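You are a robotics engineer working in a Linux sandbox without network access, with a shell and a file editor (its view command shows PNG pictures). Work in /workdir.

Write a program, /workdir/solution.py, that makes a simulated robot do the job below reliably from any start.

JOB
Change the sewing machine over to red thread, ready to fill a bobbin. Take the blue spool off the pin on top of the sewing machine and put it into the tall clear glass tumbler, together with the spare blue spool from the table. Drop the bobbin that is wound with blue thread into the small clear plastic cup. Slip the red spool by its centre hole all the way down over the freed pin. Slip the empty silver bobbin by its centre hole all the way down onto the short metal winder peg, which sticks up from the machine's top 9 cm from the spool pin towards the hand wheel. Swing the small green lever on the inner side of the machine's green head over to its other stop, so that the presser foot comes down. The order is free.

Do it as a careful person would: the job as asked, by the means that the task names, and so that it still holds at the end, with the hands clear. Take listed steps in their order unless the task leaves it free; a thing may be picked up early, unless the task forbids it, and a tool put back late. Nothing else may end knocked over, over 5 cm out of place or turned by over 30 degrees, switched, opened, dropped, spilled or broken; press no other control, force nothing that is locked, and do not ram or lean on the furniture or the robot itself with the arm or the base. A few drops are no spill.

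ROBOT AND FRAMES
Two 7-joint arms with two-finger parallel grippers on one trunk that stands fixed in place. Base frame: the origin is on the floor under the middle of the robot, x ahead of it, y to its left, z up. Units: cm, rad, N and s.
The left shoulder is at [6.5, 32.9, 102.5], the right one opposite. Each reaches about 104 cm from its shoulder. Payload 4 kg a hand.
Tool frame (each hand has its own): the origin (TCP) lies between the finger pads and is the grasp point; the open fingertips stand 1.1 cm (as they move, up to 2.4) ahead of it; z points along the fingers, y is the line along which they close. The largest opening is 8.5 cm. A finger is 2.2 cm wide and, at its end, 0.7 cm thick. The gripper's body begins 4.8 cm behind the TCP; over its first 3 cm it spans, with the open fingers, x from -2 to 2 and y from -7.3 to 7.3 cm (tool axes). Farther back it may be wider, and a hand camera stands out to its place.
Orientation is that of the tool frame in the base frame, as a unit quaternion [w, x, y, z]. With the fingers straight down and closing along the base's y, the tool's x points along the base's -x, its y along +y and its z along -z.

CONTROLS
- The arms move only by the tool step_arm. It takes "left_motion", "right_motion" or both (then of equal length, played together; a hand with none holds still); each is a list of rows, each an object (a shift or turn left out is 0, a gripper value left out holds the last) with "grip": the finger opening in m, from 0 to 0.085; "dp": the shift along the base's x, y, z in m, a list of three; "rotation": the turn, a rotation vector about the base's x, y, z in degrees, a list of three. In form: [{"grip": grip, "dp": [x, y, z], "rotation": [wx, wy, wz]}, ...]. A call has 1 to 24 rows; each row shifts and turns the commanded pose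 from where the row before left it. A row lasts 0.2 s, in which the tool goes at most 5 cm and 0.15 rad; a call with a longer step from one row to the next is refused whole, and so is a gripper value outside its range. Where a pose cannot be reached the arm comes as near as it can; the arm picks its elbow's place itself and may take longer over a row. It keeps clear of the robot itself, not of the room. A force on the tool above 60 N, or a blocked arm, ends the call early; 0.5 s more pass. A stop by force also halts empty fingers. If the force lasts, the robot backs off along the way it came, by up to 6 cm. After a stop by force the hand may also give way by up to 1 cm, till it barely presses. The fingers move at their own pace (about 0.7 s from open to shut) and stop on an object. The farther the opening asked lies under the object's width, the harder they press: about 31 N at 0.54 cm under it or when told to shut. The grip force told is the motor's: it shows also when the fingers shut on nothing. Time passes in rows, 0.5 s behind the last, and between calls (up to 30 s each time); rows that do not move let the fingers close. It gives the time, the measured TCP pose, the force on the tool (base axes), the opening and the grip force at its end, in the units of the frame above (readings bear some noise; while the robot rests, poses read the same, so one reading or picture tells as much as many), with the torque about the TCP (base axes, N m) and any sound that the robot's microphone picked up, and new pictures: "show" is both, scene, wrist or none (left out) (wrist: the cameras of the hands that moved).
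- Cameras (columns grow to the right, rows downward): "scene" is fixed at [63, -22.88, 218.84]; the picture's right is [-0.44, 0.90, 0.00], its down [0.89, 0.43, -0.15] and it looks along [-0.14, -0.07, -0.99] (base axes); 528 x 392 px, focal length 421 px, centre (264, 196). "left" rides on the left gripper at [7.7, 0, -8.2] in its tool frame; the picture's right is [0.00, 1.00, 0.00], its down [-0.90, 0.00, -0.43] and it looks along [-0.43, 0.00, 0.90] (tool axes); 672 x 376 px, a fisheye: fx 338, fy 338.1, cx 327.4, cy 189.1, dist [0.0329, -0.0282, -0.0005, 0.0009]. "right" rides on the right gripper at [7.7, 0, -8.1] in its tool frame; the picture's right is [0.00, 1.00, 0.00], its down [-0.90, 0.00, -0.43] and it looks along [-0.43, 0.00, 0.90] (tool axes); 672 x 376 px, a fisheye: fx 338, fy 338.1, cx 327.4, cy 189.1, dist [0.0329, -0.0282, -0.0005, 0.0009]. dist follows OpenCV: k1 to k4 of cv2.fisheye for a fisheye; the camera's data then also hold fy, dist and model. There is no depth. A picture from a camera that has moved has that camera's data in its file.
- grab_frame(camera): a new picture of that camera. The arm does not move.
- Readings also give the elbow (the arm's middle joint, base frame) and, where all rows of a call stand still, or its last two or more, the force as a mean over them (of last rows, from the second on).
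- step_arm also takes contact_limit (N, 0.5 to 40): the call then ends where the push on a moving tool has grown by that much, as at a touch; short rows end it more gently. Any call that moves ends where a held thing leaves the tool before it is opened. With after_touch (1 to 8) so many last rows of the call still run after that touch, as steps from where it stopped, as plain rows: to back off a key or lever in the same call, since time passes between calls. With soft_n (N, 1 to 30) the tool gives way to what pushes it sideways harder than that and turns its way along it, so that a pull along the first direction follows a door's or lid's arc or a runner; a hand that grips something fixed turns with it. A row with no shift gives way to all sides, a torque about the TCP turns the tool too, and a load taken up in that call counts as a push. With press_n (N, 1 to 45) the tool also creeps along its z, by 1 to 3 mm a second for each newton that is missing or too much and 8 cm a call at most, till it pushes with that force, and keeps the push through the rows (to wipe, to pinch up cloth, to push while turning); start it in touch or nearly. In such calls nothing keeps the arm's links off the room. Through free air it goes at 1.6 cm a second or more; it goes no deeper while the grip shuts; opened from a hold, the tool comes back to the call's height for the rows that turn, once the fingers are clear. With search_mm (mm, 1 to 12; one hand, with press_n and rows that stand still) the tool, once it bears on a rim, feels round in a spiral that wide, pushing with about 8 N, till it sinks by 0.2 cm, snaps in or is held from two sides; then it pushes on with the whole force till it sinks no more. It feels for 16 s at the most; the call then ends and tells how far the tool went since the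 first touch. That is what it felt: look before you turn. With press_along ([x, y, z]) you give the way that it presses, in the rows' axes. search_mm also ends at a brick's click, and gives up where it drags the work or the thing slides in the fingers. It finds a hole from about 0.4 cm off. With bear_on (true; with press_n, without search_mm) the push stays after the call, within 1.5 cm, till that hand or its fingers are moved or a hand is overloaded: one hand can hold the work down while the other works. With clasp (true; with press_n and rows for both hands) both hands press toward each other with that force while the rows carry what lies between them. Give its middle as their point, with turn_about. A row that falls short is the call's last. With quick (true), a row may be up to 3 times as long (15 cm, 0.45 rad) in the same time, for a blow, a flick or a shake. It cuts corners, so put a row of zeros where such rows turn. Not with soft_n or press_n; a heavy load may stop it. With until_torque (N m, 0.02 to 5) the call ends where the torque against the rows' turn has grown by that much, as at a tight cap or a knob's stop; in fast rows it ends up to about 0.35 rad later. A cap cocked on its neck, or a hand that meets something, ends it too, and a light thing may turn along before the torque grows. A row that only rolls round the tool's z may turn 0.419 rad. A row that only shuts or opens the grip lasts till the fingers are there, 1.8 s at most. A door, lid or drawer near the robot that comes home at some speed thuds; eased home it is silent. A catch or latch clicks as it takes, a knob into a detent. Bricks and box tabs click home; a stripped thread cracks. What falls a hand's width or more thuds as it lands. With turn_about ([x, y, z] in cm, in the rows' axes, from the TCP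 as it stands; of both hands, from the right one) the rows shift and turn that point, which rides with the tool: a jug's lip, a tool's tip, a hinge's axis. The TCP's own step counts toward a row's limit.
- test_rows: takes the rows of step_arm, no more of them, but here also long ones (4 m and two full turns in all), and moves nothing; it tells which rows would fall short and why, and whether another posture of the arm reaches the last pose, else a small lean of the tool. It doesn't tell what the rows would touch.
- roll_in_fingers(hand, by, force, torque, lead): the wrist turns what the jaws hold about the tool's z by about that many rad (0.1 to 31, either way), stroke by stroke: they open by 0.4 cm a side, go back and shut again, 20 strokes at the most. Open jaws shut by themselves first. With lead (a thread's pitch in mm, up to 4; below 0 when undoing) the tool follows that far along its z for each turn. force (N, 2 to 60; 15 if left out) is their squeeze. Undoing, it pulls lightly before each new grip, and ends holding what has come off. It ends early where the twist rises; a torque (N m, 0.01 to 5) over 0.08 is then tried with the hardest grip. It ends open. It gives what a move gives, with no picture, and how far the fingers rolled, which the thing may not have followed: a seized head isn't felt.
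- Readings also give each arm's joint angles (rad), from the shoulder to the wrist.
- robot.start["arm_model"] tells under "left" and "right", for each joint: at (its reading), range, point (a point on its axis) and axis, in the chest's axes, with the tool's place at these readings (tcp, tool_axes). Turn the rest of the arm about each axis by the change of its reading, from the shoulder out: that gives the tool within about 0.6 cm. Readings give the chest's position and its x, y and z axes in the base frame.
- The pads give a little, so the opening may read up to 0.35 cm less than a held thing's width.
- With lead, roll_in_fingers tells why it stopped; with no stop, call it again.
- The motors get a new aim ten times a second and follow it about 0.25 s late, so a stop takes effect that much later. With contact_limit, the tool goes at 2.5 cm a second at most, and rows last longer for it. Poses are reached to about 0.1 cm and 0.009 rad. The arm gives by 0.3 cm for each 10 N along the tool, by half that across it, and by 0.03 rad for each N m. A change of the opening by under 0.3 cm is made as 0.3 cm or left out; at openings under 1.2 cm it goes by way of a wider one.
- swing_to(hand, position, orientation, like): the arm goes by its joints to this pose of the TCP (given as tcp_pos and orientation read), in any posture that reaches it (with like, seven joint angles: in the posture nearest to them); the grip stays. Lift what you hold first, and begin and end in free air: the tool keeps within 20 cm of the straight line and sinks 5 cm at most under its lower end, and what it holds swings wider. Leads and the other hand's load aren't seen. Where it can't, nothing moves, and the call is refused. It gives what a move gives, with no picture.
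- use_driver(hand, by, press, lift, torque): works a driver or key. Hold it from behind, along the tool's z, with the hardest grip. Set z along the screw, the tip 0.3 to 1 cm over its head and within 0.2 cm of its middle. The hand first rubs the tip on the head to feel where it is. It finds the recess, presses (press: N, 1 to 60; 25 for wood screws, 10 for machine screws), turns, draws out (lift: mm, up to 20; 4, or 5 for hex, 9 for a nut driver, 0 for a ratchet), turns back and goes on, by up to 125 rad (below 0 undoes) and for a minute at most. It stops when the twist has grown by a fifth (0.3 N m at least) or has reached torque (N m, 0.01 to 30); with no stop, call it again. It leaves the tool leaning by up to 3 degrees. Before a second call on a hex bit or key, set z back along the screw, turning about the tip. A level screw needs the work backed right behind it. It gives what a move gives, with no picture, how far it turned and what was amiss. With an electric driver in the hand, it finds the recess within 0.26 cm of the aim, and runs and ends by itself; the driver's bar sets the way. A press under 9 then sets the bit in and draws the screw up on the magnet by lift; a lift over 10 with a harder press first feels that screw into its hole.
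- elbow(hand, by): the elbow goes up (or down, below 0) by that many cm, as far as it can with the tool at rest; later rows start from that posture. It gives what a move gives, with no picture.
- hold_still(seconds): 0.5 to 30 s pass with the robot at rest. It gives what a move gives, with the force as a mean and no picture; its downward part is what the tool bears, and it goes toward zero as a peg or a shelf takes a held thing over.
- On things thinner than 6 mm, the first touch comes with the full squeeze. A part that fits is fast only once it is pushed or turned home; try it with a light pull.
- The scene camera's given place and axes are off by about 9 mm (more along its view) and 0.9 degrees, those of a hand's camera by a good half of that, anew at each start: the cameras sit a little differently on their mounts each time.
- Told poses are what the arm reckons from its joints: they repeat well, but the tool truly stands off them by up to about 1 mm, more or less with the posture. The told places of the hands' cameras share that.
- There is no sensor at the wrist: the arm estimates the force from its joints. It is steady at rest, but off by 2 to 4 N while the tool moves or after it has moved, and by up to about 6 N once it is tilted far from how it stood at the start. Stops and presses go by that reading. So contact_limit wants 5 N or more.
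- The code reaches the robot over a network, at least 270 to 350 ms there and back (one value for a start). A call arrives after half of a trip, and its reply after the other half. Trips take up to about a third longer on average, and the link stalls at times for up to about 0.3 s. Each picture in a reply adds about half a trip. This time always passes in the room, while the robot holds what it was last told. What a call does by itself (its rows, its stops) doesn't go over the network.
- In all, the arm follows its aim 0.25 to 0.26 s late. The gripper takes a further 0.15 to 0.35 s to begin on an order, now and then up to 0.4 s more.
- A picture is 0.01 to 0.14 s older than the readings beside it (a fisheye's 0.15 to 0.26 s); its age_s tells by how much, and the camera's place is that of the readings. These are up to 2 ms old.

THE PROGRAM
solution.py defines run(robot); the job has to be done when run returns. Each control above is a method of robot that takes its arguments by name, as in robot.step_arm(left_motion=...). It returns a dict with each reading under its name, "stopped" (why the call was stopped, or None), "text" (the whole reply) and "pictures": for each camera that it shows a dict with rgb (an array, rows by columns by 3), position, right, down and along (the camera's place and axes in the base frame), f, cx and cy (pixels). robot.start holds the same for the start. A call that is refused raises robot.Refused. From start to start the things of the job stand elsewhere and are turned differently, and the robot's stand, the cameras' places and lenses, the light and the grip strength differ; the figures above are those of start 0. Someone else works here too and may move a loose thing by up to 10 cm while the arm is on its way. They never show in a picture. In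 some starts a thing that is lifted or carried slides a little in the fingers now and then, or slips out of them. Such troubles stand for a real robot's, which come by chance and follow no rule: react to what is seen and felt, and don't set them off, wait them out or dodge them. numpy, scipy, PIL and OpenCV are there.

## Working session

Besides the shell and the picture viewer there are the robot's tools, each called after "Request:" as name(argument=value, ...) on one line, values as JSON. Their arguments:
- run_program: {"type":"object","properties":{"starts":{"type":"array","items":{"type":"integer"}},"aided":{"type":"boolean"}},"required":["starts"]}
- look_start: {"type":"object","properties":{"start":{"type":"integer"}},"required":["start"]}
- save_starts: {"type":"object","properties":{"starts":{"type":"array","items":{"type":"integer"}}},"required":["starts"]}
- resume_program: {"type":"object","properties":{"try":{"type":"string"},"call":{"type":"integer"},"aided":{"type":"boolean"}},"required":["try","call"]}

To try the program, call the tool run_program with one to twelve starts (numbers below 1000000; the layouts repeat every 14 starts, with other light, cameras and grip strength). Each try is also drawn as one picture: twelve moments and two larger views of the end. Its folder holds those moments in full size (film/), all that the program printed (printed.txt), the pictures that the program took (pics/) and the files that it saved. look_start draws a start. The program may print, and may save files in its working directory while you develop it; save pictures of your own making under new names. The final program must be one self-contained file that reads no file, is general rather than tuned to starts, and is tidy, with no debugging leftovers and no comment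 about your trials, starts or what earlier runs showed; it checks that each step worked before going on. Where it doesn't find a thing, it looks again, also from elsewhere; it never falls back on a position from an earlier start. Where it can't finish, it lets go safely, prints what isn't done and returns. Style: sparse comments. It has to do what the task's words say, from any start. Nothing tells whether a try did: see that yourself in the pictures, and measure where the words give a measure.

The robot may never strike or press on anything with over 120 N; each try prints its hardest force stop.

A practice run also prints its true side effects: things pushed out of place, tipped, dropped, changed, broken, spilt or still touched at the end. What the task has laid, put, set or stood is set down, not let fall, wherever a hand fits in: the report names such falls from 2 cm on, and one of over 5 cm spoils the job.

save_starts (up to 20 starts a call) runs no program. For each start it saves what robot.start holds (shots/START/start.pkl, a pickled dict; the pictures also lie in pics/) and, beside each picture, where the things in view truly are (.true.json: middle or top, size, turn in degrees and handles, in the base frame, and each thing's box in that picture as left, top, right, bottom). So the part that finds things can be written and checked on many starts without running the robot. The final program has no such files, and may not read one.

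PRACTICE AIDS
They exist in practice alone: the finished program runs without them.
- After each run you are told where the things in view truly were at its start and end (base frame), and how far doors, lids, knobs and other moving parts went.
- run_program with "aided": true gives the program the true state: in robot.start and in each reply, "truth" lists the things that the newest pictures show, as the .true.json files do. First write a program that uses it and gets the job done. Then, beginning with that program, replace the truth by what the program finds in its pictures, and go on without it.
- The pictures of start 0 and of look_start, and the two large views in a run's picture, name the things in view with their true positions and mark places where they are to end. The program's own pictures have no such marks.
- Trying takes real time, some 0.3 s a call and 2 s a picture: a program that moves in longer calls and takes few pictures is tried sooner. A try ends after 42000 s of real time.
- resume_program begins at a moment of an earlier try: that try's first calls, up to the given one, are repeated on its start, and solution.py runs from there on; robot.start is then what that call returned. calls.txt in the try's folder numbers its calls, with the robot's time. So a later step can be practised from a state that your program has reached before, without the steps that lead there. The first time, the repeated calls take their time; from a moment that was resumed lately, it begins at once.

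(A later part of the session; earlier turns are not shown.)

```bash
cd /workdir; cat dev/parts/30_arm.py dev/parts/27_eyes.py
```

```text
# ---------------------------------------------------------------- moving the arms

@dataclass(eq=False)
class Option:
    """One way to do a step: the hand's poses, of which the first lies in free air."""
    poses: list
    cost: float = 0.0

    def change_to(self, other):
        (p0, r0), (p1, r1) = self.poses[2], other.poses[2]
        return np.hypot(np.linalg.norm(p1 - p0), 4 * np.linalg.norm(turn_between(r0, r1)))


@dataclass
class Ways:
    """The options for a step, the fingers' opening in it, and what they may come close to."""
    options: list
    opening: float = None
    skip: tuple = ()


@dataclass
class Plan:
    option: Option
    posture: np.ndarray
    cost: float
    route: list = None


def raised(pose, by):
    return pose[0] + by * UP, pose[1]


def paths(options):
    """Positions and axes at short intervals along each option."""
    p, r = (np.array([[pose[k] for pose in option.poses] for option in options]) for k in (0, 1))
    legs = [glide(p[:, k], r[:, k], p[:, k + 1], r[:, k + 1], 3.0) for k in range(p.shape[1] - 1)]
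    return [np.concatenate(part, 1) for part in zip((p[:, :1], r[:, :1]), *legs)]


class Link:
    """The robot, with its latest readings."""

    def __init__(self, robot):
        self.robot, self.last = robot, robot.start

    def call(self, control, **arguments):
        try:
            self.last = getattr(self.robot, control)(**arguments)
        except self.robot.Refused as refusal:
            raise NoWay(str(refusal)) from refusal
        return self.last

    def frame(self, camera):
        return self.robot.grab_frame(camera=camera)['pictures'][camera]


class Arm:
    """Plans and makes one arm's moves, while the other arm rests in the posture it began in."""

    def __init__(self, link, world, index):
        self.link, self.world, self.index, self.side = link, world, index, ('left', 'right')[index]
        start = link.robot.start
        self.chain = Chain(start['arm_model'][self.side], np.array(start['chest position']))
        self.aim = self.rest_pose = self.pose
        self.rest = self.q
        self.other = self.load = None
        self.random = np.random.default_rng(0)

    def reading(self, name):
        return np.array(self.link.last[f'{self.side}_{name}'])

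    @property
    def pose(self):
        w, x, y, z = self.reading('orientation')
        return self.reading('tcp_pos'), Rotation.from_quat([x, y, z, w]).as_matrix()

    @property
    def q(self):
        return self.reading('joint angles')

    @property
    def opening(self):
        return float(self.reading('opening'))

    def resting_joints(self):
        """Shoulder, elbow, wrist and TCP of the resting arm."""
        tcp, _, points, _ = self.chain.forward(self.rest[None])
        return np.vstack([points[0, [1, 3, 5]], tcp])

    def hand_gap(self, p, r, spheres, skip=()):
        centres = p[..., None, :] + spheres[:, :3] @ np.swapaxes(r, -1, -2)
        return (self.world.gap(centres, skip) - spheres[:, 3]).min(-1)

    def travel_gap(self, p, r):
        """Clearance of hand and load from all that is known, and from whatever may stand on the table."""
        spheres = hand_spheres(self.opening)
        if self.load:
            kind = self.load.kind
            ends = [self.load.centre + s * max(kind.height / 2 - 1, 0) * self.load.axis for s in (-1, 1)]
            spheres = np.vstack([spheres, [(*end, kind.radius + 0.3) for end in ends]])
        lowest = (p[..., 2:] + r[..., 2, :] @ spheres[:, :3].T - spheres[:, 3]).min(-1)
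        return np.minimum(self.hand_gap(p, r, spheres), lowest - TRAVEL_Z)

    def body_gap(self, q):
        """Clearance of the links from the room, and of links and hand from the robot itself."""
        p, r, points, _ = self.chain.forward(q)
        links, radii = Chain.link_spheres(points)
        gap = (self.world.gap(links) - radii).min(1)
        hand = p[:, None] + np.array([[0, 0, -4], [0, 0, -13], [0, 0, -22], [8, 0, -10]]) @ np.swapaxes(r, 1, 2)
        body, radii = np.concatenate([links, hand], 1), np.r_[radii, 7.5, 6, 6, 7]
        gap = np.minimum(gap, (box_gap(body, ROBOT_BOXES) - radii).min(1))
        shoulder = self.chain.shoulder
        for end in (shoulder - 30 * UP, points[:, 3:4]):
            gap = np.minimum(gap, (segment_gap(body[:, -4:], shoulder, end) - radii[-4:] - 7).min(1))
        line = [self.other.chain.shoulder - 30 * UP, *self.other.resting_joints()]
        for a, b, radius in zip(line, line[1:], (7, 8, 8, 12)):
            gap = np.minimum(gap, (segment_gap(body, a, b) - radii - radius).min(1))
        return gap

    def rehearse(self, q, p, r):
        """Follows each row of poses from its posture: the cost (inf where it fails), the last postures."""
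        q, worst = q.copy(), np.zeros(len(q))
        for k in range(p.shape[1]):
            live = np.isfinite(worst)
            if not live.any():
                break
            moved, miss = self.chain.follow(q[live], p[live, k], r[live, k], 3)
            slack, gap = self.chain.slack(moved), self.body_gap(moved)
            jump = np.abs(moved - q[live]).max(1)
            cost = 6 * np.maximum(0.35 - slack, 0) + 0.3 * np.maximum(5 - gap, 0) + 4 * np.maximum(jump - 0.25, 0)
            cost[(miss > 0.01) | (slack < 0) | (gap < 0) | (jump > 0.6)] = np.inf
            worst[live], q[live] = np.maximum(worst[live], cost), moved
        return worst, q

    def travel_cost(self, q):
        way = np.abs(q - self.q)
        return 0.5 * way.max(-1) + 0.2 * way.sum(-1)

    def option_costs(self, ways, p, r):
        """What each option costs for the hand alone; inf where it would hit something."""
        spheres = hand_spheres(ways.opening or self.opening)
        gap = self.hand_gap(p, r, spheres, ways.skip).min(1)
        crowding = np.maximum(2 - self.hand_gap(p, r, spheres[PAD_SPHERES:], ways.skip).min(1), 0)
        cost = [option.cost for option in ways.options] + 0.8 * crowding - 25 * np.minimum(gap, 0)
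        return np.where(gap > -0.2, cost, np.inf)

    def is_clear(self, ways, option):
        spheres = hand_spheres(ways.opening or self.opening)
        return self.hand_gap(*paths([option]), spheres, ways.skip).min() > -0.4

    def plans(self, ways):
        """The workable options with their postures, cheapest first."""
        if not ways.options:
            return []
        p, r = paths(ways.options)
        cost = self.option_costs(ways, p, r)
        free = np.flatnonzero(np.isfinite(cost))
        q, owner = self.chain.postures(p[free, 0], r[free, 0])
        owner = free[owner]
        total = cost[owner] + self.travel_cost(q)
        best = np.argsort(total)[:600]
        q, owner = q[best], owner[best]
        total = total[best] + self.rehearse(q, p[owner], r[owner])[0] + 0.5
        return [Plan(ways.options[owner[k]], q[k], total[k]) for k in np.argsort(total) if np.isfinite(total[k])]

    def effort(self, ways):
        return min((plan.cost for plan in self.plans(ways)), default=np.inf)

    def routes_to(self, p1, r1):
        """Straight moves from here to a pose: direct, or over a raised level."""
        p0, r0 = self.aim
        yield [(p1, r1)]
        front = self.world.axes[:, 1]
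        for level in (100, 108, 116, 124):
            a, b = (np.r_[p[:2], max(p[2], level)] for p in (p0, p1))
            if level > min(p0[2], p1[2]):
                yield [(a, r0), (b, r1), (p1, r1)]
                ahead = [p + front * max(24 - self.world.to_machine(p)[1], 0) for p in (a, b)]
                yield [(a, r0), (ahead[0], r0), (ahead[1], r1), (b, r1), (p1, r1)]

    def keeps_clear(self, p, r, goal, margin):
        """Whether the hand keeps the margin, which shrinks toward both ends of its way."""
        here = min(self.travel_gap(*self.aim), 0) + np.linalg.norm(p - self.aim[0], axis=1) / 4
        there = np.linalg.norm(p - goal, axis=1) / 4
        return bool(np.all(self.travel_gap(p, r) > np.minimum(np.minimum(here, there), margin) - 0.2))

    def straight_plan(self, ways, option):
        """A plan that gets to the option by straight moves, if there is one."""
        p, r = paths([option])
        for route in self.routes_to(*option.poses[0]):
            stops = [self.aim] + route
            way = [np.concatenate(part) for part in zip(*(glide(*a, *b) for a, b in zip(stops, stops[1:])))]
            if self.keeps_clear(*way, p[0, 0], 1.7):
                strain, end = self.rehearse(self.q[None], way[0][None], way[1][None])
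                cost = strain / 3 + self.rehearse(end, p, r)[0] + self.travel_cost(end)
                cost += self.option_costs(replace(ways, options=[option]), p, r)
                if np.isfinite(cost[0]):
                    return Plan(option, end[0], cost[0], route)
        return None

    def swing_is_clear(self, q0, q1, goal):
        shares = np.linspace(0, 1, int(np.abs(q1 - q0).max() / 0.05) + 2)[1:, None]
        q = q0 + shares * (q1 - q0)
        return np.all(self.body_gap(q) > -0.3) and self.keeps_clear(*self.chain.forward(q)[:2], goal, 3.0)

    def joint_route(self, posture):
        """Postures that lead clear of everything to the given one, by as few detours as will do."""
        goal = self.chain.forward(posture[None])[0][0]
        if self.swing_is_clear(self.q, posture, goal):
            return [posture]
        ends = []
        for q in (self.q, posture):
            p, r = self.chain.forward(q[None])[:2]
            back = unit(np.r_[self.chain.shoulder[:2] - p[0, :2], 0])
            high, miss = self.chain.follow(q[None], p + 10 * UP + 6 * back, r, 8)
            good = miss[0] < 0.01 and self.chain.slack(high)[0] > 0 and self.swing_is_clear(q, high[0], goal)
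            ends.append(high[0] if good else q)
        if self.swing_is_clear(*ends, goal):
            return ends + [posture]
        vias = ends[0] + self.random.uniform(0.2, 0.8, (600, 1)) * (ends[1] - ends[0])
        vias += self.random.normal(size=(600, 7)) * self.random.uniform(0.1, 0.8, (600, 1))
        good = (self.body_gap(vias) > 1) & (self.travel_gap(*self.chain.forward(vias)[:2]) > 4)
        vias = vias[good & (self.chain.slack(vias) > 0) & (np.abs(vias[:, 5]) > 0.2)]
        length = sum(np.linalg.norm((vias - q) * [2, 2, 2, 2, 1, 1, 1], axis=1) for q in ends)
        for via in vias[np.argsort(length)][:120]:
            if self.swing_is_clear(ends[0], via, goal) and self.swing_is_clear(via, ends[1], goal):
                return [ends[0], via, ends[1], posture]
        return None

    def swing(self, posture, pose=None):
        """A wide swing is made in parts, none of which may end with the wrist straight."""
        if pose is None and np.abs(posture - self.q).max() < 0.01:
            return
        way = np.linspace(self.q, posture, 21)
        p, r = self.chain.forward(way)[:2]
        stray = np.linalg.norm(p - np.linspace(p[0], p[-1], 21), axis=1).max()
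        if stray > 12 or p[:, 2].min() < min(p[0, 2], p[-1, 2]) - 3:
            self.swing(max(way[[10, 8, 12, 6, 14]], key=lambda q: min(abs(q[5]), 0.25)))
            self.swing(posture, pose)
            return
        if self.load and self.q[5] * posture[5] < 0:
            self.flip_wrist(posture)
        p, r = pose or (p[-1], r[-1])
        x, y, z, w = Rotation.from_matrix(r).as_quat().tolist()
        self.link.call('swing_to', hand=self.side, position=p.tolist(), orientation=[w, x, y, z], like=posture.tolist())
        self.aim = (p, r)
        self.check_arrival()

    def flip_wrist(self, posture):
        """The robot swings no load through a straight wrist, so rows do that part of the way to the posture."""
        way = np.tile(self.q + (posture - self.q) * self.q[5] / (self.q[5] - posture[5]), (3, 1))
        way[:, 5] = np.clip([self.q[5], 0, posture[5]], -0.12, 0.12)
        p, r = self.chain.forward(way)[:2]
        if self.travel_gap(p, r).min() < 0:
            raise NoWay('there is no room to flip the wrist')
        self.swing(way[0])
        self.move(*zip(p[1:], r[1:]))

    def swing_round(self, posture, pose):
        route = self.joint_route(posture)
        if route is None:
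            raise NoWay('no clear way leads there')
        for q in route[:-1]:
            self.swing(q)
        self.swing(posture, pose)

    def reach(self, ways):
        """Brings the hand to the first pose of the best option, and returns that option."""
        plans = self.plans(ways)
        straight = [self.straight_plan(ways, option) for option in list(dict.fromkeys(p.option for p in plans))[:4]]
        setting_out = self.aim
        for plan in sorted(plans[:8] + [plan for plan in straight if plan], key=lambda plan: plan.cost):
            if plan.route and self.aim is setting_out:
                self.move(*plan.route)
                return plan.option
            with suppress(NoWay):
                self.swing_round(plan.posture, plan.option.poses[0])
                return plan.option
        raise NoWay('no clear way leads there')

    def back_off(self):
        """Leaves tight quarters, straight up or else backward."""
        p, r = self.aim
        for way in (UP, -r[:, 2]):
            path = p + np.arange(0, 25, 0.5)[:, None] * way
            free, gaps = self.travel_gap(path, r) > 1, self.hand_gap(path, r, hand_spheres(self.opening))
            end = np.argmax(free)
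            if free[end] and gaps[:end + 1].min() > min(gaps[0], 0) - 0.3:
                self.move((path[end], r), shift=1.5)
                return

    def park(self):
        self.back_off()
        try:
            self.swing_round(self.rest, self.rest_pose)
        except NoWay:
            self.reach(Ways([Option([(self.rest_pose[0], tool_axes(azimuth, 0))]) for azimuth in AZIMUTHS]))
            self.rest, self.rest_pose = self.q, self.aim

    def check_arrival(self):
        stopped = self.link.last['stopped']
        p, r = self.pose
        if stopped or np.linalg.norm(p - self.aim[0]) > 0.8 or np.linalg.norm(turn_between(r, self.aim[1])) > 0.06:
            self.aim = (p, r)
            raise Trouble(f'the {self.side} hand did not arrive: {stopped}')

    def rows(self, poses, shift):
        """Rows in the steps that the robot resolves, so that the aim stays its commanded pose."""
        rows = []
        for pose in poses:
            for p, r in zip(*glide(*self.aim, *pose, shift)):
                step = np.round(p - self.aim[0], 2)
                spin = np.round(np.degrees(turn_between(self.aim[1], r)), 2)
                self.aim = (self.aim[0] + step, turn(rad(spin)) @ self.aim[1])
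                rows.append({'dp': (step / 100).tolist(), 'rotation': spin.tolist()})
        return rows

    def play(self, rows, **limits):
        """Tells whether the rows were stopped; a load that is gone is a trouble."""
        stopped = any(self.link.call('step_arm', **{f'{self.side}_motion': rows[k:k + 24]}, **limits)['stopped']
                      for k in range(0, len(rows), 24))
        if stopped:
            self.aim = self.pose
        if self.load and self.opening < 0.7 * self.load.grip_width:
            raise Trouble(f'the {self.load.kind.name} left the fingers')
        return stopped

    def move(self, *poses, shift=4.0):
        self.play(self.rows(poses, shift))
        self.check_arrival()

    def feel(self, *poses, limit=8.0):
        """A slow move that ends at a touch; tells whether there was one."""
        return self.play(self.rows(poses, 0.5), contact_limit=limit)

    def press(self, *places, shift=0.25):
        """Aims at places that the hand may be kept from, and returns where it rests."""
        if self.play(self.rows([(place, self.aim[1]) for place in places], shift) + [{}]):
            raise Trouble(f'the {self.side} hand was stopped: {self.link.last["stopped"]}')
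        return self.pose[0]

    def creep(self, goal, give, step):
        """Goes down step by step till the hand lags behind by give more than before; tells whether it did."""
        lag = self.pose[0][2] - self.aim[0][2]
        places = glide(*self.aim, goal, self.aim[1], step)[0]
        return any(self.press(place)[2] - place[2] > lag + give for place in places)

    def ease(self):
        """Stops pressing down."""
        self.press(np.r_[self.aim[0][:2], self.pose[0][2]], shift=0.5)

    def grip(self, opening):
        self.link.call('step_arm', **{f'{self.side}_motion': [{'grip': float(opening) / 100}]})


# ---------------------------------------------------------------- keeping track

MOUNT_SPREAD = np.array([0.5, 0.5, 0.5, 0.009, 0.009, 0.009])
FARTHEST_MOVE = 12.0


@dataclass
class Sighting:
    """The ray to a thing's top in the camera's own axes, with the camera's told pose."""
    camera: int
    position: np.ndarray
    axes: np.ndarray
    ray: np.ndarray
    z: float


def landings(sightings):
    """A function that gives, for the cameras' mounts, where the rays meet their levels and how long they are."""
    camera, position, axes, ray, z = map(np.array, zip(*(vars(sighting).values() for sighting in sightings)))

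    def land(mounts):
        eye = position + np.einsum('nij,nj->ni', axes, mounts[camera, :3])
        way = np.einsum('nij,njk,nk->ni', axes, turn(mounts[:, 3:])[camera], ray)
        length = (z - eye[:, 2]) / way[:, 2]
        return (eye + length[:, None] * way)[:, :2], length
    return land


class Eyes:
    """Keeps the world up to date from the hand cameras, and learns their mounts and colour casts."""

    def __init__(self, link, world):
        self.link, self.world = link, world
        self.mounts, self.hues, self.tracks, self.calibrated = np.zeros((2, 6)), ([], []), [], set()
        self.loose, self.fixed, self.seen, self.unnamed = [], [], [], []

    def ignore(self, thing):
        self.loose = [other for other in self.loose if other is not thing]
        self.fixed = [other for other in self.fixed if other is not thing]

    def take(self, arm):
        """A picture, taken once the arm has come to rest."""
        self.link.call('hold_still', seconds=0.5)
        picture, hues = Picture(self.link.frame(arm.side), self.mounts[arm.index], arm), self.hues[arm.index]
        hues += tray_hues(picture, self.world)
        picture.rgb /= np.exp(colour_cast(hues))
        return picture

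    def look(self, arm):
        """Takes a picture and follows the load, the things on the machine and the loose things in it."""
        picture, world, self.seen, self.unnamed = self.take(arm), self.world, [], []
        if arm.load:
            self.fit_load(picture, arm)
        for thing in self.fixed + [thing for thing in self.loose if thing in world.things]:
            self.confirm(picture, arm, thing)
        for shape in (TUMBLER, CUP, RED_SPOOL, BLUE_BOBBIN):
            missing = [thing for thing in self.loose if thing.kind.radius == shape.radius and thing not in self.seen]
            for found in standing(picture, world, shape, TABLE_Z, TABLE_AREA) if missing else []:
                self.claim(picture, arm, found, [thing for thing in missing if thing not in self.seen])
        for thing, finder, (level, area) in product(self.loose, (standing, lying), LEVELS):
            if thing.kind.hole and thing.centre is not None and thing not in world.things:
                for found in finder(picture, world, thing.kind, level, area):
                    self.claim(picture, arm, found, [thing] * (thing not in self.seen))
        self.calibrate()
        if arm in self.calibrated:
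            world.yaw += 0.7 * heading_error(picture, world)
        return picture

    def leeway(self, picture, arm, thing):
        return 0.4 + picture.distance(thing.top) * (0.01 if arm in self.calibrated else 0.04)

    def confirm(self, picture, arm, thing):
        if picture.distance(thing.top) > 52 or self.world.hides(thing.top, picture.position, (thing,)):
            return
        if thing.upright:
            found, fit = settle(picture, thing, sliding(self.leeway(picture, arm, thing) / 1.5))
        else:
            found, fit = settle_lying(picture, thing.kind, thing.centre)
        if is_there(picture, found, fit) and kind_by_thread(picture, found) in (None, thing.kind):
            self.record(picture, arm, thing, found)

    def claim(self, picture, arm, found, missing):
        """Takes what was found for a missing thing that has been moved or had no known place."""
        kind, world = kind_by_thread(picture, found), self.world
        through = found.top + [[0], [2]] * unit(found.top - picture.position)
        known = [thing for thing in world.things if thing not in missing] + self.unnamed
        if world.hides(found.top, picture.position, missing) or any(thing.gap(through).min() < 0.5 for thing in known):
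            return
        shifts = {thing: thing.apart(found) if thing in world.things else FARTHEST_MOVE for thing in missing}
        suited = [thing for thing in missing if (kind == thing.kind if kind else shifts[thing] < FARTHEST_MOVE)]
        if not suited:
            self.unnamed += [found] * (kind is None)
            return
        thing = min(suited, key=shifts.get)
        if shifts[thing] > 1.5 * self.leeway(picture, arm, found) or not thing.upright:
            too_far = thing.kind.rim and shifts[thing] > FARTHEST_MOVE
            if thing in world.things and (too_far or fit_in_place(picture, thing) >= thing.least_fit):
                return
            world.place(thing, found)
        for other in missing:
            if other is not thing and shifts[other] < found.kind.radius:
                world.forget(other)
        self.record(picture, arm, thing, found)

    def record(self, picture, arm, thing, found):
        self.seen.append(thing)
        if not found.upright:
            self.world.place(thing, found)
            return
        if not thing.track:
            self.tracks.append(thing.track)
        ray = unit(found.top - picture.position) @ picture.axes
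        thing.track.append(Sighting(arm.index, *picture.told, ray, found.top[2]))

    def calibrate(self):
        """Finds the mounts for which all rays to the same thing meet, and places the things by them."""
        tracks = [track for track in self.tracks if len(track) > 1]
        if tracks:
            land = landings(sum(tracks, []))
            owner = np.repeat(np.arange(len(tracks)), [len(track) for track in tracks])
            places, length = land(self.mounts)
            spread = np.hypot(0.04, 0.0015 * length)[:, None]

            def misses(x):
                off = land(x[:12].reshape(2, 6) * MOUNT_SPREAD)[0] - x[12:].reshape(-1, 2)[owner]
                return np.r_[(off / spread).ravel(), x[:12]]
            first_places = places[np.searchsorted(owner, range(len(tracks)))]
            first = np.r_[(self.mounts / MOUNT_SPREAD).ravel(), first_places.ravel()]
            self.mounts = least_squares(misses, first, loss='soft_l1', max_nfev=30).x[:12].reshape(2, 6) * MOUNT_SPREAD
        for thing in self.fixed + self.world.things:
            if thing.track:
                places, length = landings(thing.track)(self.mounts)
                # The arm's own error changes with its posture, so the latest sighting counts most.
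                weights = 1 / np.hypot(0.002 * length, np.r_[np.full(len(length) - 1, 0.15), 0]) ** 2
                thing.centre = np.r_[np.average(places, 0, weights), thing.centre[2]]

    def fit_load(self, picture, arm, proof=0.07):
        """Measures how the load sits in the fingers; a slide along its axis or a tilt has to fit better by proof."""
        p, r = arm.pose
        held, picture.load = arm.load.carried_by(p, r), None
        forward = np.cross(r[:, 1], held.axis)
        sideways = [np.r_[0.4 * held.kind.radius * forward, 0, 0, 0], np.r_[0.2 * r[:, 1], 0, 0, 0]]
        slide_and_tilt = [np.r_[0.6 * held.axis, 0, 0, 0], np.r_[0, 0, 0, 0.2 * r[:, 1]]]
        found, fit = settle(picture, held, sideways)
        slid, better = settle(picture, held, sideways + slide_and_tilt)
        if better > fit + proof:
            found, fit = slid, better
        if fit > 0.4:
            arm.load = found.seen_from(p, r)
        picture.load = arm.load

    def inside(self, picture, vessel, kind, floor):
        """The reels that stand in a vessel."""
        area = area_round(self.world, vessel.centre, vessel.kind.radius + 1)
        found = standing(picture, self.world, kind, floor, area, margin=0)
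        room = vessel.kind.radius - kind.radius
        return [thing for thing in found if np.linalg.norm((thing.centre - vessel.centre)[:2]) < room]
```

```bash
cd /workdir; sed -n 10,45p runs/051_start1031/trace.txt; echo; sed -n 124,160p runs/051_start1023/trace.txt; cat dev/h4.py dev/h5.py dev/g9.py; cat dev/parts/90_dev.py
```

```text
    reach right az -46 q [-2.33  0.25 -2.62  2.02  1.17  1.08 -1.53] cpu0.1
  [6] t40 survey.circle.view r cpu0.6: blue_spool winder_peg yaw 1.1
    reach right az -31 q [-2.11 -0.59 -2.55  1.96  1.25  0.55 -2.19] cpu0.2
  [7] t46 survey.search.view r cpu0.7: tumbler cup blue_spool blue_bobbin yaw 0.6
    reach right az -46 q [-2.09 -0.49 -2.61  2.1   1.01  0.7  -2.21] cpu2.4
  [8] t52 survey.search.view r cpu0.5: tumbler cup blue_spool blue_bobbin red_spool yaw 0.6
    reach right az -46 q [-2.05 -0.65 -2.64  1.87  0.82  0.79 -2.11] cpu4.5
  [9] t60 survey.search.view r cpu0.5: tumbler blue_spool red_spool empty_bobbin yaw 0.6
stow blue spool t 60.3
    choose ([('r', 20), ('r', 10), ('r', 29), ('r', 36), ('r', 43), ('l', 36), ('r', 52), ('l', 43), ('l', 52)], ('right', 29)) cpu1.0
pick blue spool right tilt29 t 60.3
    reach right az -26 q [-2.5  -1.   -2.17  0.92 -0.56  1.05 -0.42] cpu1.2
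  [10] t75 fetch.pick.approach r cpu0.5: cup blue_spool blue_bobbin yaw 0.1
  [11] t79 fetch.pick.approach r cpu0.6: cup blue_bobbin yaw 45.0
    reach right az -45 q [-1.98 -1.28 -1.73  1.03 -0.39  1.08 -1.16] cpu0.1
  [12] t85 locate.search.view r cpu2.3: tumbler cup red_spool blue_bobbin empty_bobbin blue_spool yaw 0.2
Trouble: no clear way leads there
recover t 85.0
stow blue spool t 90.3
shift_aside blue spool   t 90.3
    choose ([('r', 68), ('r', 78), ('r', 88), ('l', 68), ('l', 78), ('l', 88), ('r', 135), ('r', 152), ('r', 115), ('r', 135), ('r', 152), ('r', 115), ('l', 115), ('l', 135), ('l', 152), ('l', 115), ('l', 135), ('l', 152)], None) cpu1.0
    choose ([('r', 68), ('r', 78), ('r', 88), ('l', 68), ('l', 78), ('l', 88), ('r', 135), ('r', 115), ('r', 135), ('r', 152), ('r', 115), ('r', 152), ('l', 115), ('l', 135), ('l', 152), ('l', 115), ('l', 135), ('l', 152)], None) cpu1.0
    choose ([('r', 68), ('r', 78), ('r', 88), ('l', 68), ('l', 78), ('l', 88), ('r', 135), ('r', 115), ('r', 135), ('r', 152), ('r', 115), ('r', 152), ('l', 135), ('l', 115), ('l', 135), ('l', 152), ('l', 115), ('l', 152)], None) cpu0.9
    choose ([('r', 68), ('r', 78), ('r', 88), ('l', 68), ('l', 78), ('l', 88), ('r', 135), ('r', 115), ('r', 115), ('r', 135), ('r', 152), ('r', 152), ('l', 135), ('l', 115), ('l', 135), ('l', 152), ('l', 115), ('l', 152)], None) cpu0.9
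    choose ([('r', 68), ('r', 78), ('r', 88), ('l', 68), ('l', 78), ('l', 88), ('r', 115), ('r', 152), ('r', 135), ('r', 115), ('r', 152), ('r', 135), ('l', 152), ('l', 135)], None) cpu0.6
    choose ([('r', 68), ('r', 78), ('r', 88), ('l', 68), ('l', 78), ('l', 88), ('r', 135), ('r', 115), ('r', 135), ('r', 152), ('r', 152), ('r', 115), ('l', 152)], None) cpu0.5
    choose ([], None) cpu0.2
Trouble: no grasp suits the blue spool
recover t 90.3
stow blue spool t 97.5
    choose ([('r', 20), ('r', 10), ('r', 29), ('r', 36), ('r', 43), ('r', 52)], ('right', 20)) cpu0.7
pick blue spool right tilt20 t 97.5
    reach right az -25 q [-0.7   0.37 -0.49  0.83  0.23  1.63 -0.12] cpu1.4
  [13] t111 fetch.pick.approach r cpu0.4: blue_spool winder_peg yaw 0.2
  [14] t115 fetch.pick.approach r cpu0.6: blue_spool winder_peg red_spool tumbler yaw 0.2
    feel False left [-0.01  0.    0.  ] cpu0.0

    reach right az -15 q [-0.52  0.43  0.49  1.49 -1.32  1.42  1.83] cpu0.1
  [36] t310 thread.verify.view r cpu0.4:  yaw 0.3
    is_seated True cpu0.0
    verify True cpu0.6
drop_bobbin t 309.6
    choose ([('r', 35), ('r', 45), ('r', 50), ('r', 54), ('r', 58), ('l', 35), ('l', 45), ('l', 50), ('l', 25), ('l', 54)], ('right', 54)) cpu1.3
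pick blue bobbin right tilt54 t 309.6
    reach right az -30 q [ 0.52  0.79  0.24  1.43 -1.95  0.03  1.76] cpu0.3
  [37] t320 fetch.pick.approach r cpu0.2: cup blue_bobbin yaw 0.3
  [38] t324 fetch.pick.approach r cpu0.3: blue_bobbin yaw 0.3
   STOPPED stopped in row 6 (right hand): the force on the tool changed by as much as was asked; the commanded pose now lies on the row's line, as far along as the tool got t 327.2
    feel True left [0.08 0.03 2.14] cpu0.0
Trouble: the fingers missed the blue bobbin
recover t 328.7
drop_bobbin t 332.4
    reach right az -60 q [ 0.89  0.83  0.21  1.31 -2.09 -0.75  1.39] cpu0.3
  [39] t336 drop_bobbin.search.view r cpu0.5: cup blue_bobbin yaw 0.2
   MOVED cup [-3.84 -6.92  0.  ]
    choose ([('r', 25), ('r', 35), ('r', 45), ('r', 50), ('r', 54), ('r', 58), ('l', 35), ('l', 25), ('l', 45), ('l', 50), ('l', 54), ('l', 58)], None) cpu1.2
shift_aside blue bobbin   t 336.3
    choose ([('r', 45), ('r', 25), ('r', 35), ('r', 15), ('r', 5), ('r', 58), ('r', 51), ('r', 66), ('l', 45), ('l', 35), ('l', 25), ('l', 58), ('l', 51), ('l', 66)], None) cpu1.6
    choose ([('r', 45), ('r', 25), ('r', 35), ('r', 15), ('r', 5), ('r', 58), ('r', 51), ('r', 66), ('l', 45), ('l', 25), ('l', 35), ('l', 15), ('l', 58), ('l', 51), ('l', 66)], None) cpu1.7
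    choose ([('r', 45), ('r', 25), ('r', 35), ('r', 15), ('r', 5), ('r', 58), ('r', 51), ('r', 66), ('l', 45), ('l', 25), ('l', 35), ('l', 58), ('l', 51), ('l', 66)], None) cpu1.6
    choose ([('r', 45), ('r', 25), ('r', 35), ('r', 15), ('r', 5), ('r', 58), ('r', 51), ('r', 66), ('l', 45), ('l', 25), ('l', 58), ('l', 51), ('l', 66)], None) cpu1.6
    choose ([('r', 45), ('r', 25), ('r', 35), ('r', 15), ('r', 5), ('r', 58), ('r', 51), ('r', 66), ('l', 45), ('l', 25), ('l', 35), ('l', 58), ('l', 51), ('l', 66)], None) cpu1.6
    choose ([('r', 45), ('r', 25), ('r', 35), ('r', 15), ('r', 58), ('r', 5), ('r', 51), ('r', 66), ('l', 45), ('l', 35), ('l', 58), ('l', 51), ('l', 66)], None) cpu1.6
    choose ([('r', 45), ('r', 25), ('r', 35), ('r', 15), ('r', 58), ('r', 51), ('r', 5), ('r', 66), ('l', 45), ('l', 35), ('l', 58), ('l', 51), ('l', 66)], None) cpu1.5
    choose ([('r', 45), ('r', 25), ('r', 35), ('r', 5), ('r', 15), ('r', 58), ('r', 51), ('r', 66)], None) cpu0.9
Trouble: no grasp suits the blue bobbin
recover t 336.3
lower_foot t 354.3
    reach right az -75 q [ 0.59  0.59  0.22  1.38 -2.21 -0.79  1.64] cpu0.2
    feel False left [-0.11 -0.    0.01] cpu0.0
    creep True left [-0.13 -0.02  2.5 ] lag [-0.13 -0.02  0.39] F [-0.2  0.8  4.8] cpu0.0
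drop_bobbin t 374.2
    choose ([('r', 25), ('r', 35), ('r', 45), ('r', 50), ('r', 54), ('r', 58), ('l', 35), ('l', 25), ('l', 45), ('l', 50), ('l', 54), ('l', 58)], None) cpu1.2
shift_aside blue bobbin   t 374.2
from g9 import *
L=runlog('../runs/049_start1019/log.pkl')['log']; e=L[34]
F=Fake(pickle.load(open('../shots/11/start.pkl','rb'))); J=F.job=S.Job(F); W=J.world
P,W0,a=picture(S,e); W.origin,W.yaw,W.things=W0.origin,W0.yaw,W0.things
red=[t for t in W.things if t.kind.name=='red spool'][0]
print(W.to_machine(red.centre),red.axis@W.axes)
for g in S.side_grasps(red.kind):
    ways=S.picking(W,red,g); p,r=S.paths(ways.options)
    for arm in J.arms:
        sp=S.hand_spheres(ways.opening)
        print(round(np.degrees(g.tilt)),arm.side,arm.option_costs(ways,p,r),arm.hand_gap(p,r,sp,ways.skip).min(1),arm.effort(ways))
ims=[]
for k in (32,33,43):
    P,_,_=picture(S,L[k]); im=bgr(P.rgb)
    if k>32:
        for p in P.project(S.outline(red,P.position)[0]): cv2.circle(im,tuple((p+.5).astype(int)),0,(0,255,0),-1)
    ims.append(im)
sheet(ims,2)
from g9 import *
def five(n):
    _,s,o,y,*_=C[n]; F=Fake(pickle.load(open(f'../shots/{n}/start.pkl','rb'))); J=F.job=S.Job(F); W=J.world; W.origin,W.yaw=o,y; out=''
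    for kind,place in ((S.RED_SPOOL,[3,3,109]),(S.EMPTY_BOBBIN,[4,3,109]),(S.RED_SPOOL,[16,14,87.5]),(S.RED_SPOOL,[0,14.5,80])):
        for a in (0,45,90,135):
            t=S.Thing(kind,W.to_base(place)+0.87*kind.radius*S.UP,S.heading(y+np.radians(a))); W.things=[t]
            ok=[g for g in S.side_grasps(kind) if any(np.isfinite(arm.effort(S.picking(W,t,g))) for arm in J.arms)]
            out+='.' if not ok else 'o' if ok[0].cost<10 else 's'
        out+=' '
    return n,out
if __name__=='__main__':
    for r in Pool(2).map(five,range(14)): print(r)
from g8 import *
from scipy.spatial.transform import Rotation as Ro
class Fake:
    class Refused(Exception): pass
    def __init__(s,st): s.start=st; s.cur=dict(st,stopped=None); s.path=[]
    def put(s,arm,q):
        p,r=[v[0] for v in arm.chain.forward(q[None])[:2]]; x,y,z,w=Ro.from_matrix(r).as_quat()
        s.cur=dict(s.cur); s.cur.update({arm.side+'_tcp_pos':p,arm.side+'_orientation':[w,x,y,z],arm.side+'_joint angles':q}); s.path.append(q); return s.cur
    def swing_to(s,hand,position,orientation,like):
        arm=s.job.arm
        for q in np.linspace(arm.q,like,20): s.put(arm,q)
        return s.cur
    def step_arm(s,**k):
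        arm=s.job.arm; q=arm.q; p,r=arm.pose
        for row in k[arm.side+'_motion']:
            p=p+100*np.array(row['dp']); r=S.turn(np.radians(row['rotation']))@r
            q=arm.chain.follow(q[None],p[None],r[None],5)[0][0]; s.put(arm,q)
        return s.cur
def four(a):
    n,noise=a
    _,s,o,y,o1,y1,o2,y2=C[n]; F=Fake(pickle.load(open(f'../shots/{n}/start.pkl','rb'))); J=F.job=S.Job(F); W=J.world
    rng=np.random.default_rng(n)
    if noise: o2,y2=o+6*S.heading(rng.uniform(0,7)),y+np.radians(rng.choice([-8,8]))
    W.origin,W.yaw,W.doubt=o2,y2,0.; W.doubt=min(3.0, *(arm.body_gap(arm.rest[None])[0] - 1 for arm in J.arms))
    point=W.to_base([-3,1,112])
    rest=min(min(a.body_gap(a.q[None])[0],a.travel_gap(*a.pose)) for a in J.arms)
    try:
        J.use(J.best_arm(S.viewing(point,32,20))); J.arm.reach(S.viewing(point,32,20))
    except S.Trouble as t: return n,n%14,0,rest,99,99
    W.origin,W.yaw,W.doubt=o,y,0; q=np.array(F.path)
    return n,n%14,1,rest,J.arm.body_gap(q).min(),J.arm.travel_gap(*J.arm.chain.forward(q)[:2]).min()
if __name__=='__main__':
    for noise in (0,1):
        A=np.array(Pool(2).map(four,[(n,noise) for n in D]))
        print('failed',A[A[:,2]==0][:,[0,1,3]].tolist()); 
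        for k in (3,4,5): print(k,A[np.argsort(A[:,k])][:4])


# ---------------------------------------------------------------- DEV LOGGING
import pickle, time, traceback, sys as _sys
np.set_printoptions(precision=2, suppress=True, linewidth=200)
LOG, JOB = [], []
_trace_file, _print = open('trace.txt', 'w', buffering=1), print
def print(*a):
    _print(*a, file=_trace_file)
    if str(a[0]).startswith(('Not done', 'CRASH')): _print(*a)
NAMES = {4.0: 'tumbler', 3.0: 'dosing cup', 1.55: 'thread spool', 1.05: 'bobbin', 1.75: 'spool pin', 0.85: 'bobbin winder'}


def _true(T, thing):
    c = [t for t in T or [] if t['name'] == NAMES[thing.kind.radius]]
    return min(c, key=lambda t: np.linalg.norm(np.array(t.get('centre', t.get('top'))) - thing.centre), default=None)


def _frame(self, camera):
    r = self.robot.grab_frame(camera=camera)
    job = JOB[0]
    names = [f.name for f in traceback.extract_stack()[:-1] if f.name not in ('take', 'look', '_look', 'wrapped', '<lambda>', '<genexpr>', 'attempt', 'work')]
    pic = dict(r['pictures'][camera]); pic['png'] = cv2.imencode('.png', pic.pop('rgb'))[1]
    arm = job.arm
    state = lambda t: (t.kind.name, None if t.centre is None else t.centre.copy(), t.axis.copy())
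    LOG.append(dict(tag='.'.join(names[-3:]), side=camera, pic=pic, truth=r.get('truth'), t=self.last['t'], pose=arm and arm.pose, opening=arm and arm.opening,
                    load=arm and arm.load and state(arm.load), mounts=job.eyes.mounts.copy(), origin=job.world.origin, yaw=job.world.yaw,
                    things=[state(t) for t in job.world.things + job.eyes.fixed]))
    return r['pictures'][camera]
Link.frame = _frame


def _report(arm, things):
    T = LOG[-1]['truth']; out = []
    for t in things:
        u = _true(T, t)
        out.append(t.kind.name.replace(' ', '_') + ('' if not u else str((t.centre - np.array(u.get('centre', u.get('top'))))[:2])))
    return ' '.join(out)


_old_look = Eyes.look
def _look(self, arm):
    t0 = time.process_time(); before = {t: t.centre.copy() for t in self.world.things}
    picture = _old_look(self, arm)
    print(f"  [{len(LOG) - 1}] t{LOG[-1]['t']:.0f} {LOG[-1]['tag']} {arm.side[0]} cpu{time.process_time() - t0:.1f}:", _report(arm, self.seen), f'yaw {np.degrees(self.world.yaw) % 45:.1f}')
    for t, c in before.items():
        if np.linalg.norm(t.centre - c) > 1 and arm in self.calibrated: print('   MOVED', t.kind.name, t.centre - c)
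    return picture
Eyes.look = _look

_old_fit = Eyes.fit_load
def _fit(self, picture, arm, **k):
    before = arm.load
    _old_fit(self, picture, arm, **k)
    held = arm.load.carried_by(*arm.pose); u = _true(LOG[-1]['truth'], held)
    pitch = lambda l: np.degrees(np.arctan2(l.axis[0], -l.axis[2]))
    s = f'    load[{len(LOG) - 1}] {arm.load.centre} pitch {pitch(arm.load):.1f} change {arm.load.centre - before.centre} {pitch(arm.load) - pitch(before):.1f} op {arm.opening}'
    if u: s += f" err {held.centre - u['centre']} tilt {u['tilt']} believed {np.degrees(np.arccos(held.axis[2])):.0f}"
    print(s)
Eyes.fit_load = _fit


def _trace(cls, name, show=None):
    old = getattr(cls, name)
    def wrapped(self, *a, **k):
        t0 = time.process_time()
        if cls is Job and not show: print(f'{name}', *[x.kind.name if isinstance(x, Thing) else x.side if isinstance(x, Arm) else f'tilt{np.degrees(x.tilt):.0f}' if isinstance(x, Grasp) else JOB[0].world.to_machine(x) if isinstance(x, np.ndarray) and x.shape == (3,) else '' for x in a], 't', self.link.last['t'])
        r = old(self, *a, **k)
        if show: print('   ', name, show(self, a, r), f'cpu{time.process_time() - t0:.1f}')
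        return r
    setattr(cls, name, wrapped)
for _n in 'survey stow drop_bobbin mount_spool mount_bobbin lower_foot pick set_down recover shift_aside find_hole lose'.split(): _trace(Job, _n)
_trace(Job, 'choose', lambda s, a, r: ([(x.side[0], round(np.degrees(g.tilt))) for x, g in r[0]], r[1] and (r[1][0].side, round(np.degrees(r[1][1].tilt)))))
_trace(Job, 'count_spools', lambda s, a, r: (r, s.taken))
_trace(Job, 'pass_neighbour', lambda s, a, r: r)
_trace(Job, 'verify', lambda s, a, r: r)
_trace(Job, 'is_seated', lambda s, a, r: r)
_trace(Job, 'let_go', lambda s, a, r: (r.foot, s.arm.opening))
_trace(Arm, 'park', lambda s, a, r: s.side)
_trace(Arm, 'reach', lambda s, a, r: f"{s.side} az {(np.degrees(azimuth_of(s.aim[1][:, 0]) - s.world.yaw) + 180) % 360 - 180:.0f} q {s.q}")
_trace(Arm, 'creep', lambda s, a, r: f"{r} left {s.pose[0] - a[0]} lag {s.pose[0] - s.aim[0]} F {s.reading('wrist_force')}")
_trace(Arm, 'feel', lambda s, a, r: f"{r} left {s.pose[0] - a[-1][0]}")
_old_press = Arm.press
def _press(self, *a, **k):
    r = _old_press(self, *a, **k)
    f = _sys._getframe(1)
    if f.f_back.f_code.co_name == 'creep' and f.f_back.f_back.f_back.f_code.co_name == 'thread': print('      push', (self.load.carried_by(*self.pose).foot[2]).round(2), r - self.aim[0], self.reading('wrist_force'))
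    if f.f_code.co_name == 'find_hole': print('      tap', r - f.f_locals['entry'], self.reading('wrist_force'))
    return r
Arm.press = _press
_old_call = Link.call
def _call(self, control, **k):
    try: r = _old_call(self, control, **k)
    except NoWay as e: print('   REFUSED', e); raise
    if r['stopped']: print('   STOPPED', r['stopped'], 't', r['t'])
    for line in r['text'].split('\n'):
        if 'sound' in line or 'heard' in line: print('   SOUND', line, 't', r['t'])
    return r
Link.call = _call


def run(robot):
    JOB.append(Job(robot))
    try:
        for step in JOB[0].work(): print('Not done:', step)
    except Exception:
        print('CRASH', traceback.format_exc()[-500:])
    print('mounts', JOB[0].eyes.mounts / MOUNT_SPREAD, 'end t', JOB[0].link.last['t'])
    pickle.dump(dict(log=LOG[:130]), open('log.pkl', 'wb'))
```

```bash
cd /workdir/dev; cat b1.py b2.py lib.py ed.py; python b1.py ../runs/051_start1031/log.pkl 9 10 11 12; ls ../runs/051_start1031; sed -n 25,50p ../runs/051_start1031/calls.txt | cut -c1-200
```

```text
from lib import *
d=runlog(sys.argv[1]); L=d['log']
print(len(L),[ (k,e['tag']) for k,e in enumerate(L)])
idx=[int(a) for a in sys.argv[2:]]
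sheet([text(bgr(L[k]['pic']['rgb']),f"{k} {L[k]['tag']}") for k in idx],3)
from lib import *
S=build(*ALL)
L=runlog(sys.argv[1])['log']; ims=[]
for k in map(int,sys.argv[2:]):
    P,W,a=picture(S,L[k]); im=cv2.resize(bgr(P.rgb),None,fx=1.5,fy=1.5)
    for kind in (S.TUMBLER,S.CUP,S.RED_SPOOL,S.BLUE_BOBBIN):
        for t in S.standing(P,W,kind,80,S.TABLE_AREA):
            pts,_,w=S.outline(t,P.position)
            for p in P.project(pts[w>0]): cv2.circle(im,tuple((1.5*p+0.25).astype(int)),1,(0,255,0),-1)
            u=P.project(t.top)*1.5; named=S.kind_by_thread(P,t)
            cv2.putText(im,f"{named and named.name} {S.settle(P,t,S.sliding(0.1))[1]:.2f}",(int(u[0])+10,int(u[1])),0,0.5,(0,255,255),1)
    ims.append(text(im,f"{k} {L[k]['tag']}"))
sheet(ims,2)
import numpy as np, pickle, glob, sys, cv2, time
np.set_printoptions(precision=2, suppress=True, linewidth=170)
def build(*names):
    import types
    m=types.ModuleType('sol'); sys.modules['sol']=m
    exec(compile(''.join(open(f'/workdir/dev/parts/{n}.py').read() for n in names),'sol','exec'),m.__dict__); return m
def sheet(ims,cols,f='/workdir/dev/z.png'):
    H=max(i.shape[0] for i in ims);W=max(i.shape[1] for i in ims)
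    ims=[cv2.copyMakeBorder(np.ascontiguousarray(i),0,H-i.shape[0]+2,0,W-i.shape[1]+2,0) for i in ims]
    while len(ims)%cols: ims.append(np.zeros_like(ims[0]))
    cv2.imwrite(f,np.vstack([np.hstack(ims[k:k+cols]) for k in range(0,len(ims),cols)]))
def bgr(logs,gain=1): return np.ascontiguousarray(np.clip(logs*gain,0,255).astype(np.uint8)[...,::-1])
def text(im,s,y=14): cv2.putText(im,s,(3,y),0,0.42,(0,255,255),1); return im

def runlog(f):
    d=pickle.load(open(f,'rb'))
    if isinstance(d,list): d=dict(log=d,origin=np.array([27,-87,0.]),yaw=0.)
    for e in d['log']:
        if 'png' in e['pic']: e['pic']['rgb']=cv2.imdecode(e['pic']['png'],1)
    return d

ALL=('00_head','10_pic','20_kin','25_see','27_eyes','30_arm','40_job')
class FakeArm:
    def __init__(s,side): s.side=side; s.index=int(side=='right'); s.load=None
    def set(s,e,S=None):
        s.pose=e['pose']; s.opening=e['opening']; s.pic=e['pic']
        if S and e.get('load'): s.load=thing(S,e['load'])
        else: s.load=None
        return s
    def frame(s,c): return s.pic
def thing(S,st):
    k=[v for v in vars(S).values() if isinstance(v,S.Kind) and v.name==st[0]][0]
    return S.Thing(k,st[1],st[2])
def picture(S,e):
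    a=FakeArm(e['side']).set(e,S); W=S.World(); W.origin,W.yaw=e['origin'],e['yaw']; W.things=[thing(S,t) for t in e['things'] if t[0] not in('winder peg','spool pin')]
    a.world=W
    return S.Picture(e['pic'],e['mounts'][a.index],a),W,a
def sub(f,a,b):
    f='/workdir/dev/parts/'+f+'.py'
    s=open(f).read(); assert s.count(a)==1,(f,a,s.count(a)); open(f,'w').write(s.replace(a,b))
def between(f,a,b,new):
    f='/workdir/dev/parts/'+f+'.py'
    s=open(f).read(); assert s.count(a)==1,(f,a,s.count(a)); i=s.index(a); j=s.index(b,i) if b else len(s); open(f,'w').write(s[:i]+new+s[j:])
42 [(0, 'run.survey.place_roughly'), (1, '<module>.run.survey'), (2, '<module>.run.survey'), (3, 'survey.circle.view'), (4, 'survey.circle.view'), (5, 'survey.circle.view'), (6, 'survey.circle.view'), (7, 'survey.search.view'), (8, 'survey.search.view'), (9, 'survey.search.view'), (10, 'fetch.pick.approach'), (11, 'fetch.pick.approach'), (12, 'locate.search.view'), (13, 'fetch.pick.approach'), (14, 'fetch.pick.approach'), (15, 'lower_spool.fetch.pick'), (16, 'stow.lower_spool.approach'), (17, 'stow.lower_spool.approach'), (18, 'stow.lower_spool.check_unmoved'), (19, '<module>.run.stow'), (20, 'fetch.pick.approach'), (21, 'fetch.pick.approach'), (22, 'thread.fetch.pick'), (23, 'mount_spool.thread.approach'), (24, 'mount_spool.thread.approach'), (25, 'run.mount_spool.thread'), (26, 'thread.verify.view'), (27, 'fetch.pick.approach'), (28, 'fetch.pick.approach'), (29, 'thread.fetch.pick'), (30, 'mount_bobbin.thread.approach'), (31, 'mount_bobbin.thread.approach'), (32, 'run.mount_bobbin.thread'), (33, 'thread.verify.view'), (34, 'fetch.pick.approach'), (35, 'fetch.pick.approach'), (36, 'drop_bobbin.fetch.pick'), (37, 'run.drop_bobbin.approach'), (38, 'run.drop_bobbin.approach'), (39, 'run.drop_bobbin.check_unmoved'),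 (40, 'drop_bobbin.verify.view'), (41, '<module>.run.lower_foot')]
calls.txt
film
film.png
log.pkl
pics
printed.txt
solution.py
trace.txt
25 50.8 s step_arm
26 52.1 s hold_still
27 52.5 s grab_frame
28 59.0 s step_arm
29 60.3 s hold_still
30 60.6 s grab_frame
31 65.2 s swing_to
32 70.7 s swing_to
33 72.2 s swing_to
34 74.0 s step_arm
35 75.3 s hold_still
36 75.7 s grab_frame
37 78.0 s step_arm
38 79.3 s hold_still
39 79.6 s grab_frame
40 81.5 s step_arm
41 83.6 s step_arm
42 85.0 s hold_still
43 85.3 s grab_frame
44 88.7 s step_arm
45 90.3 s step_arm
46 96.5 s step_arm
47 97.5 s step_arm
48 101.2 s swing_to
49 104.2 s swing_to
50 107.0 s swing_to
```

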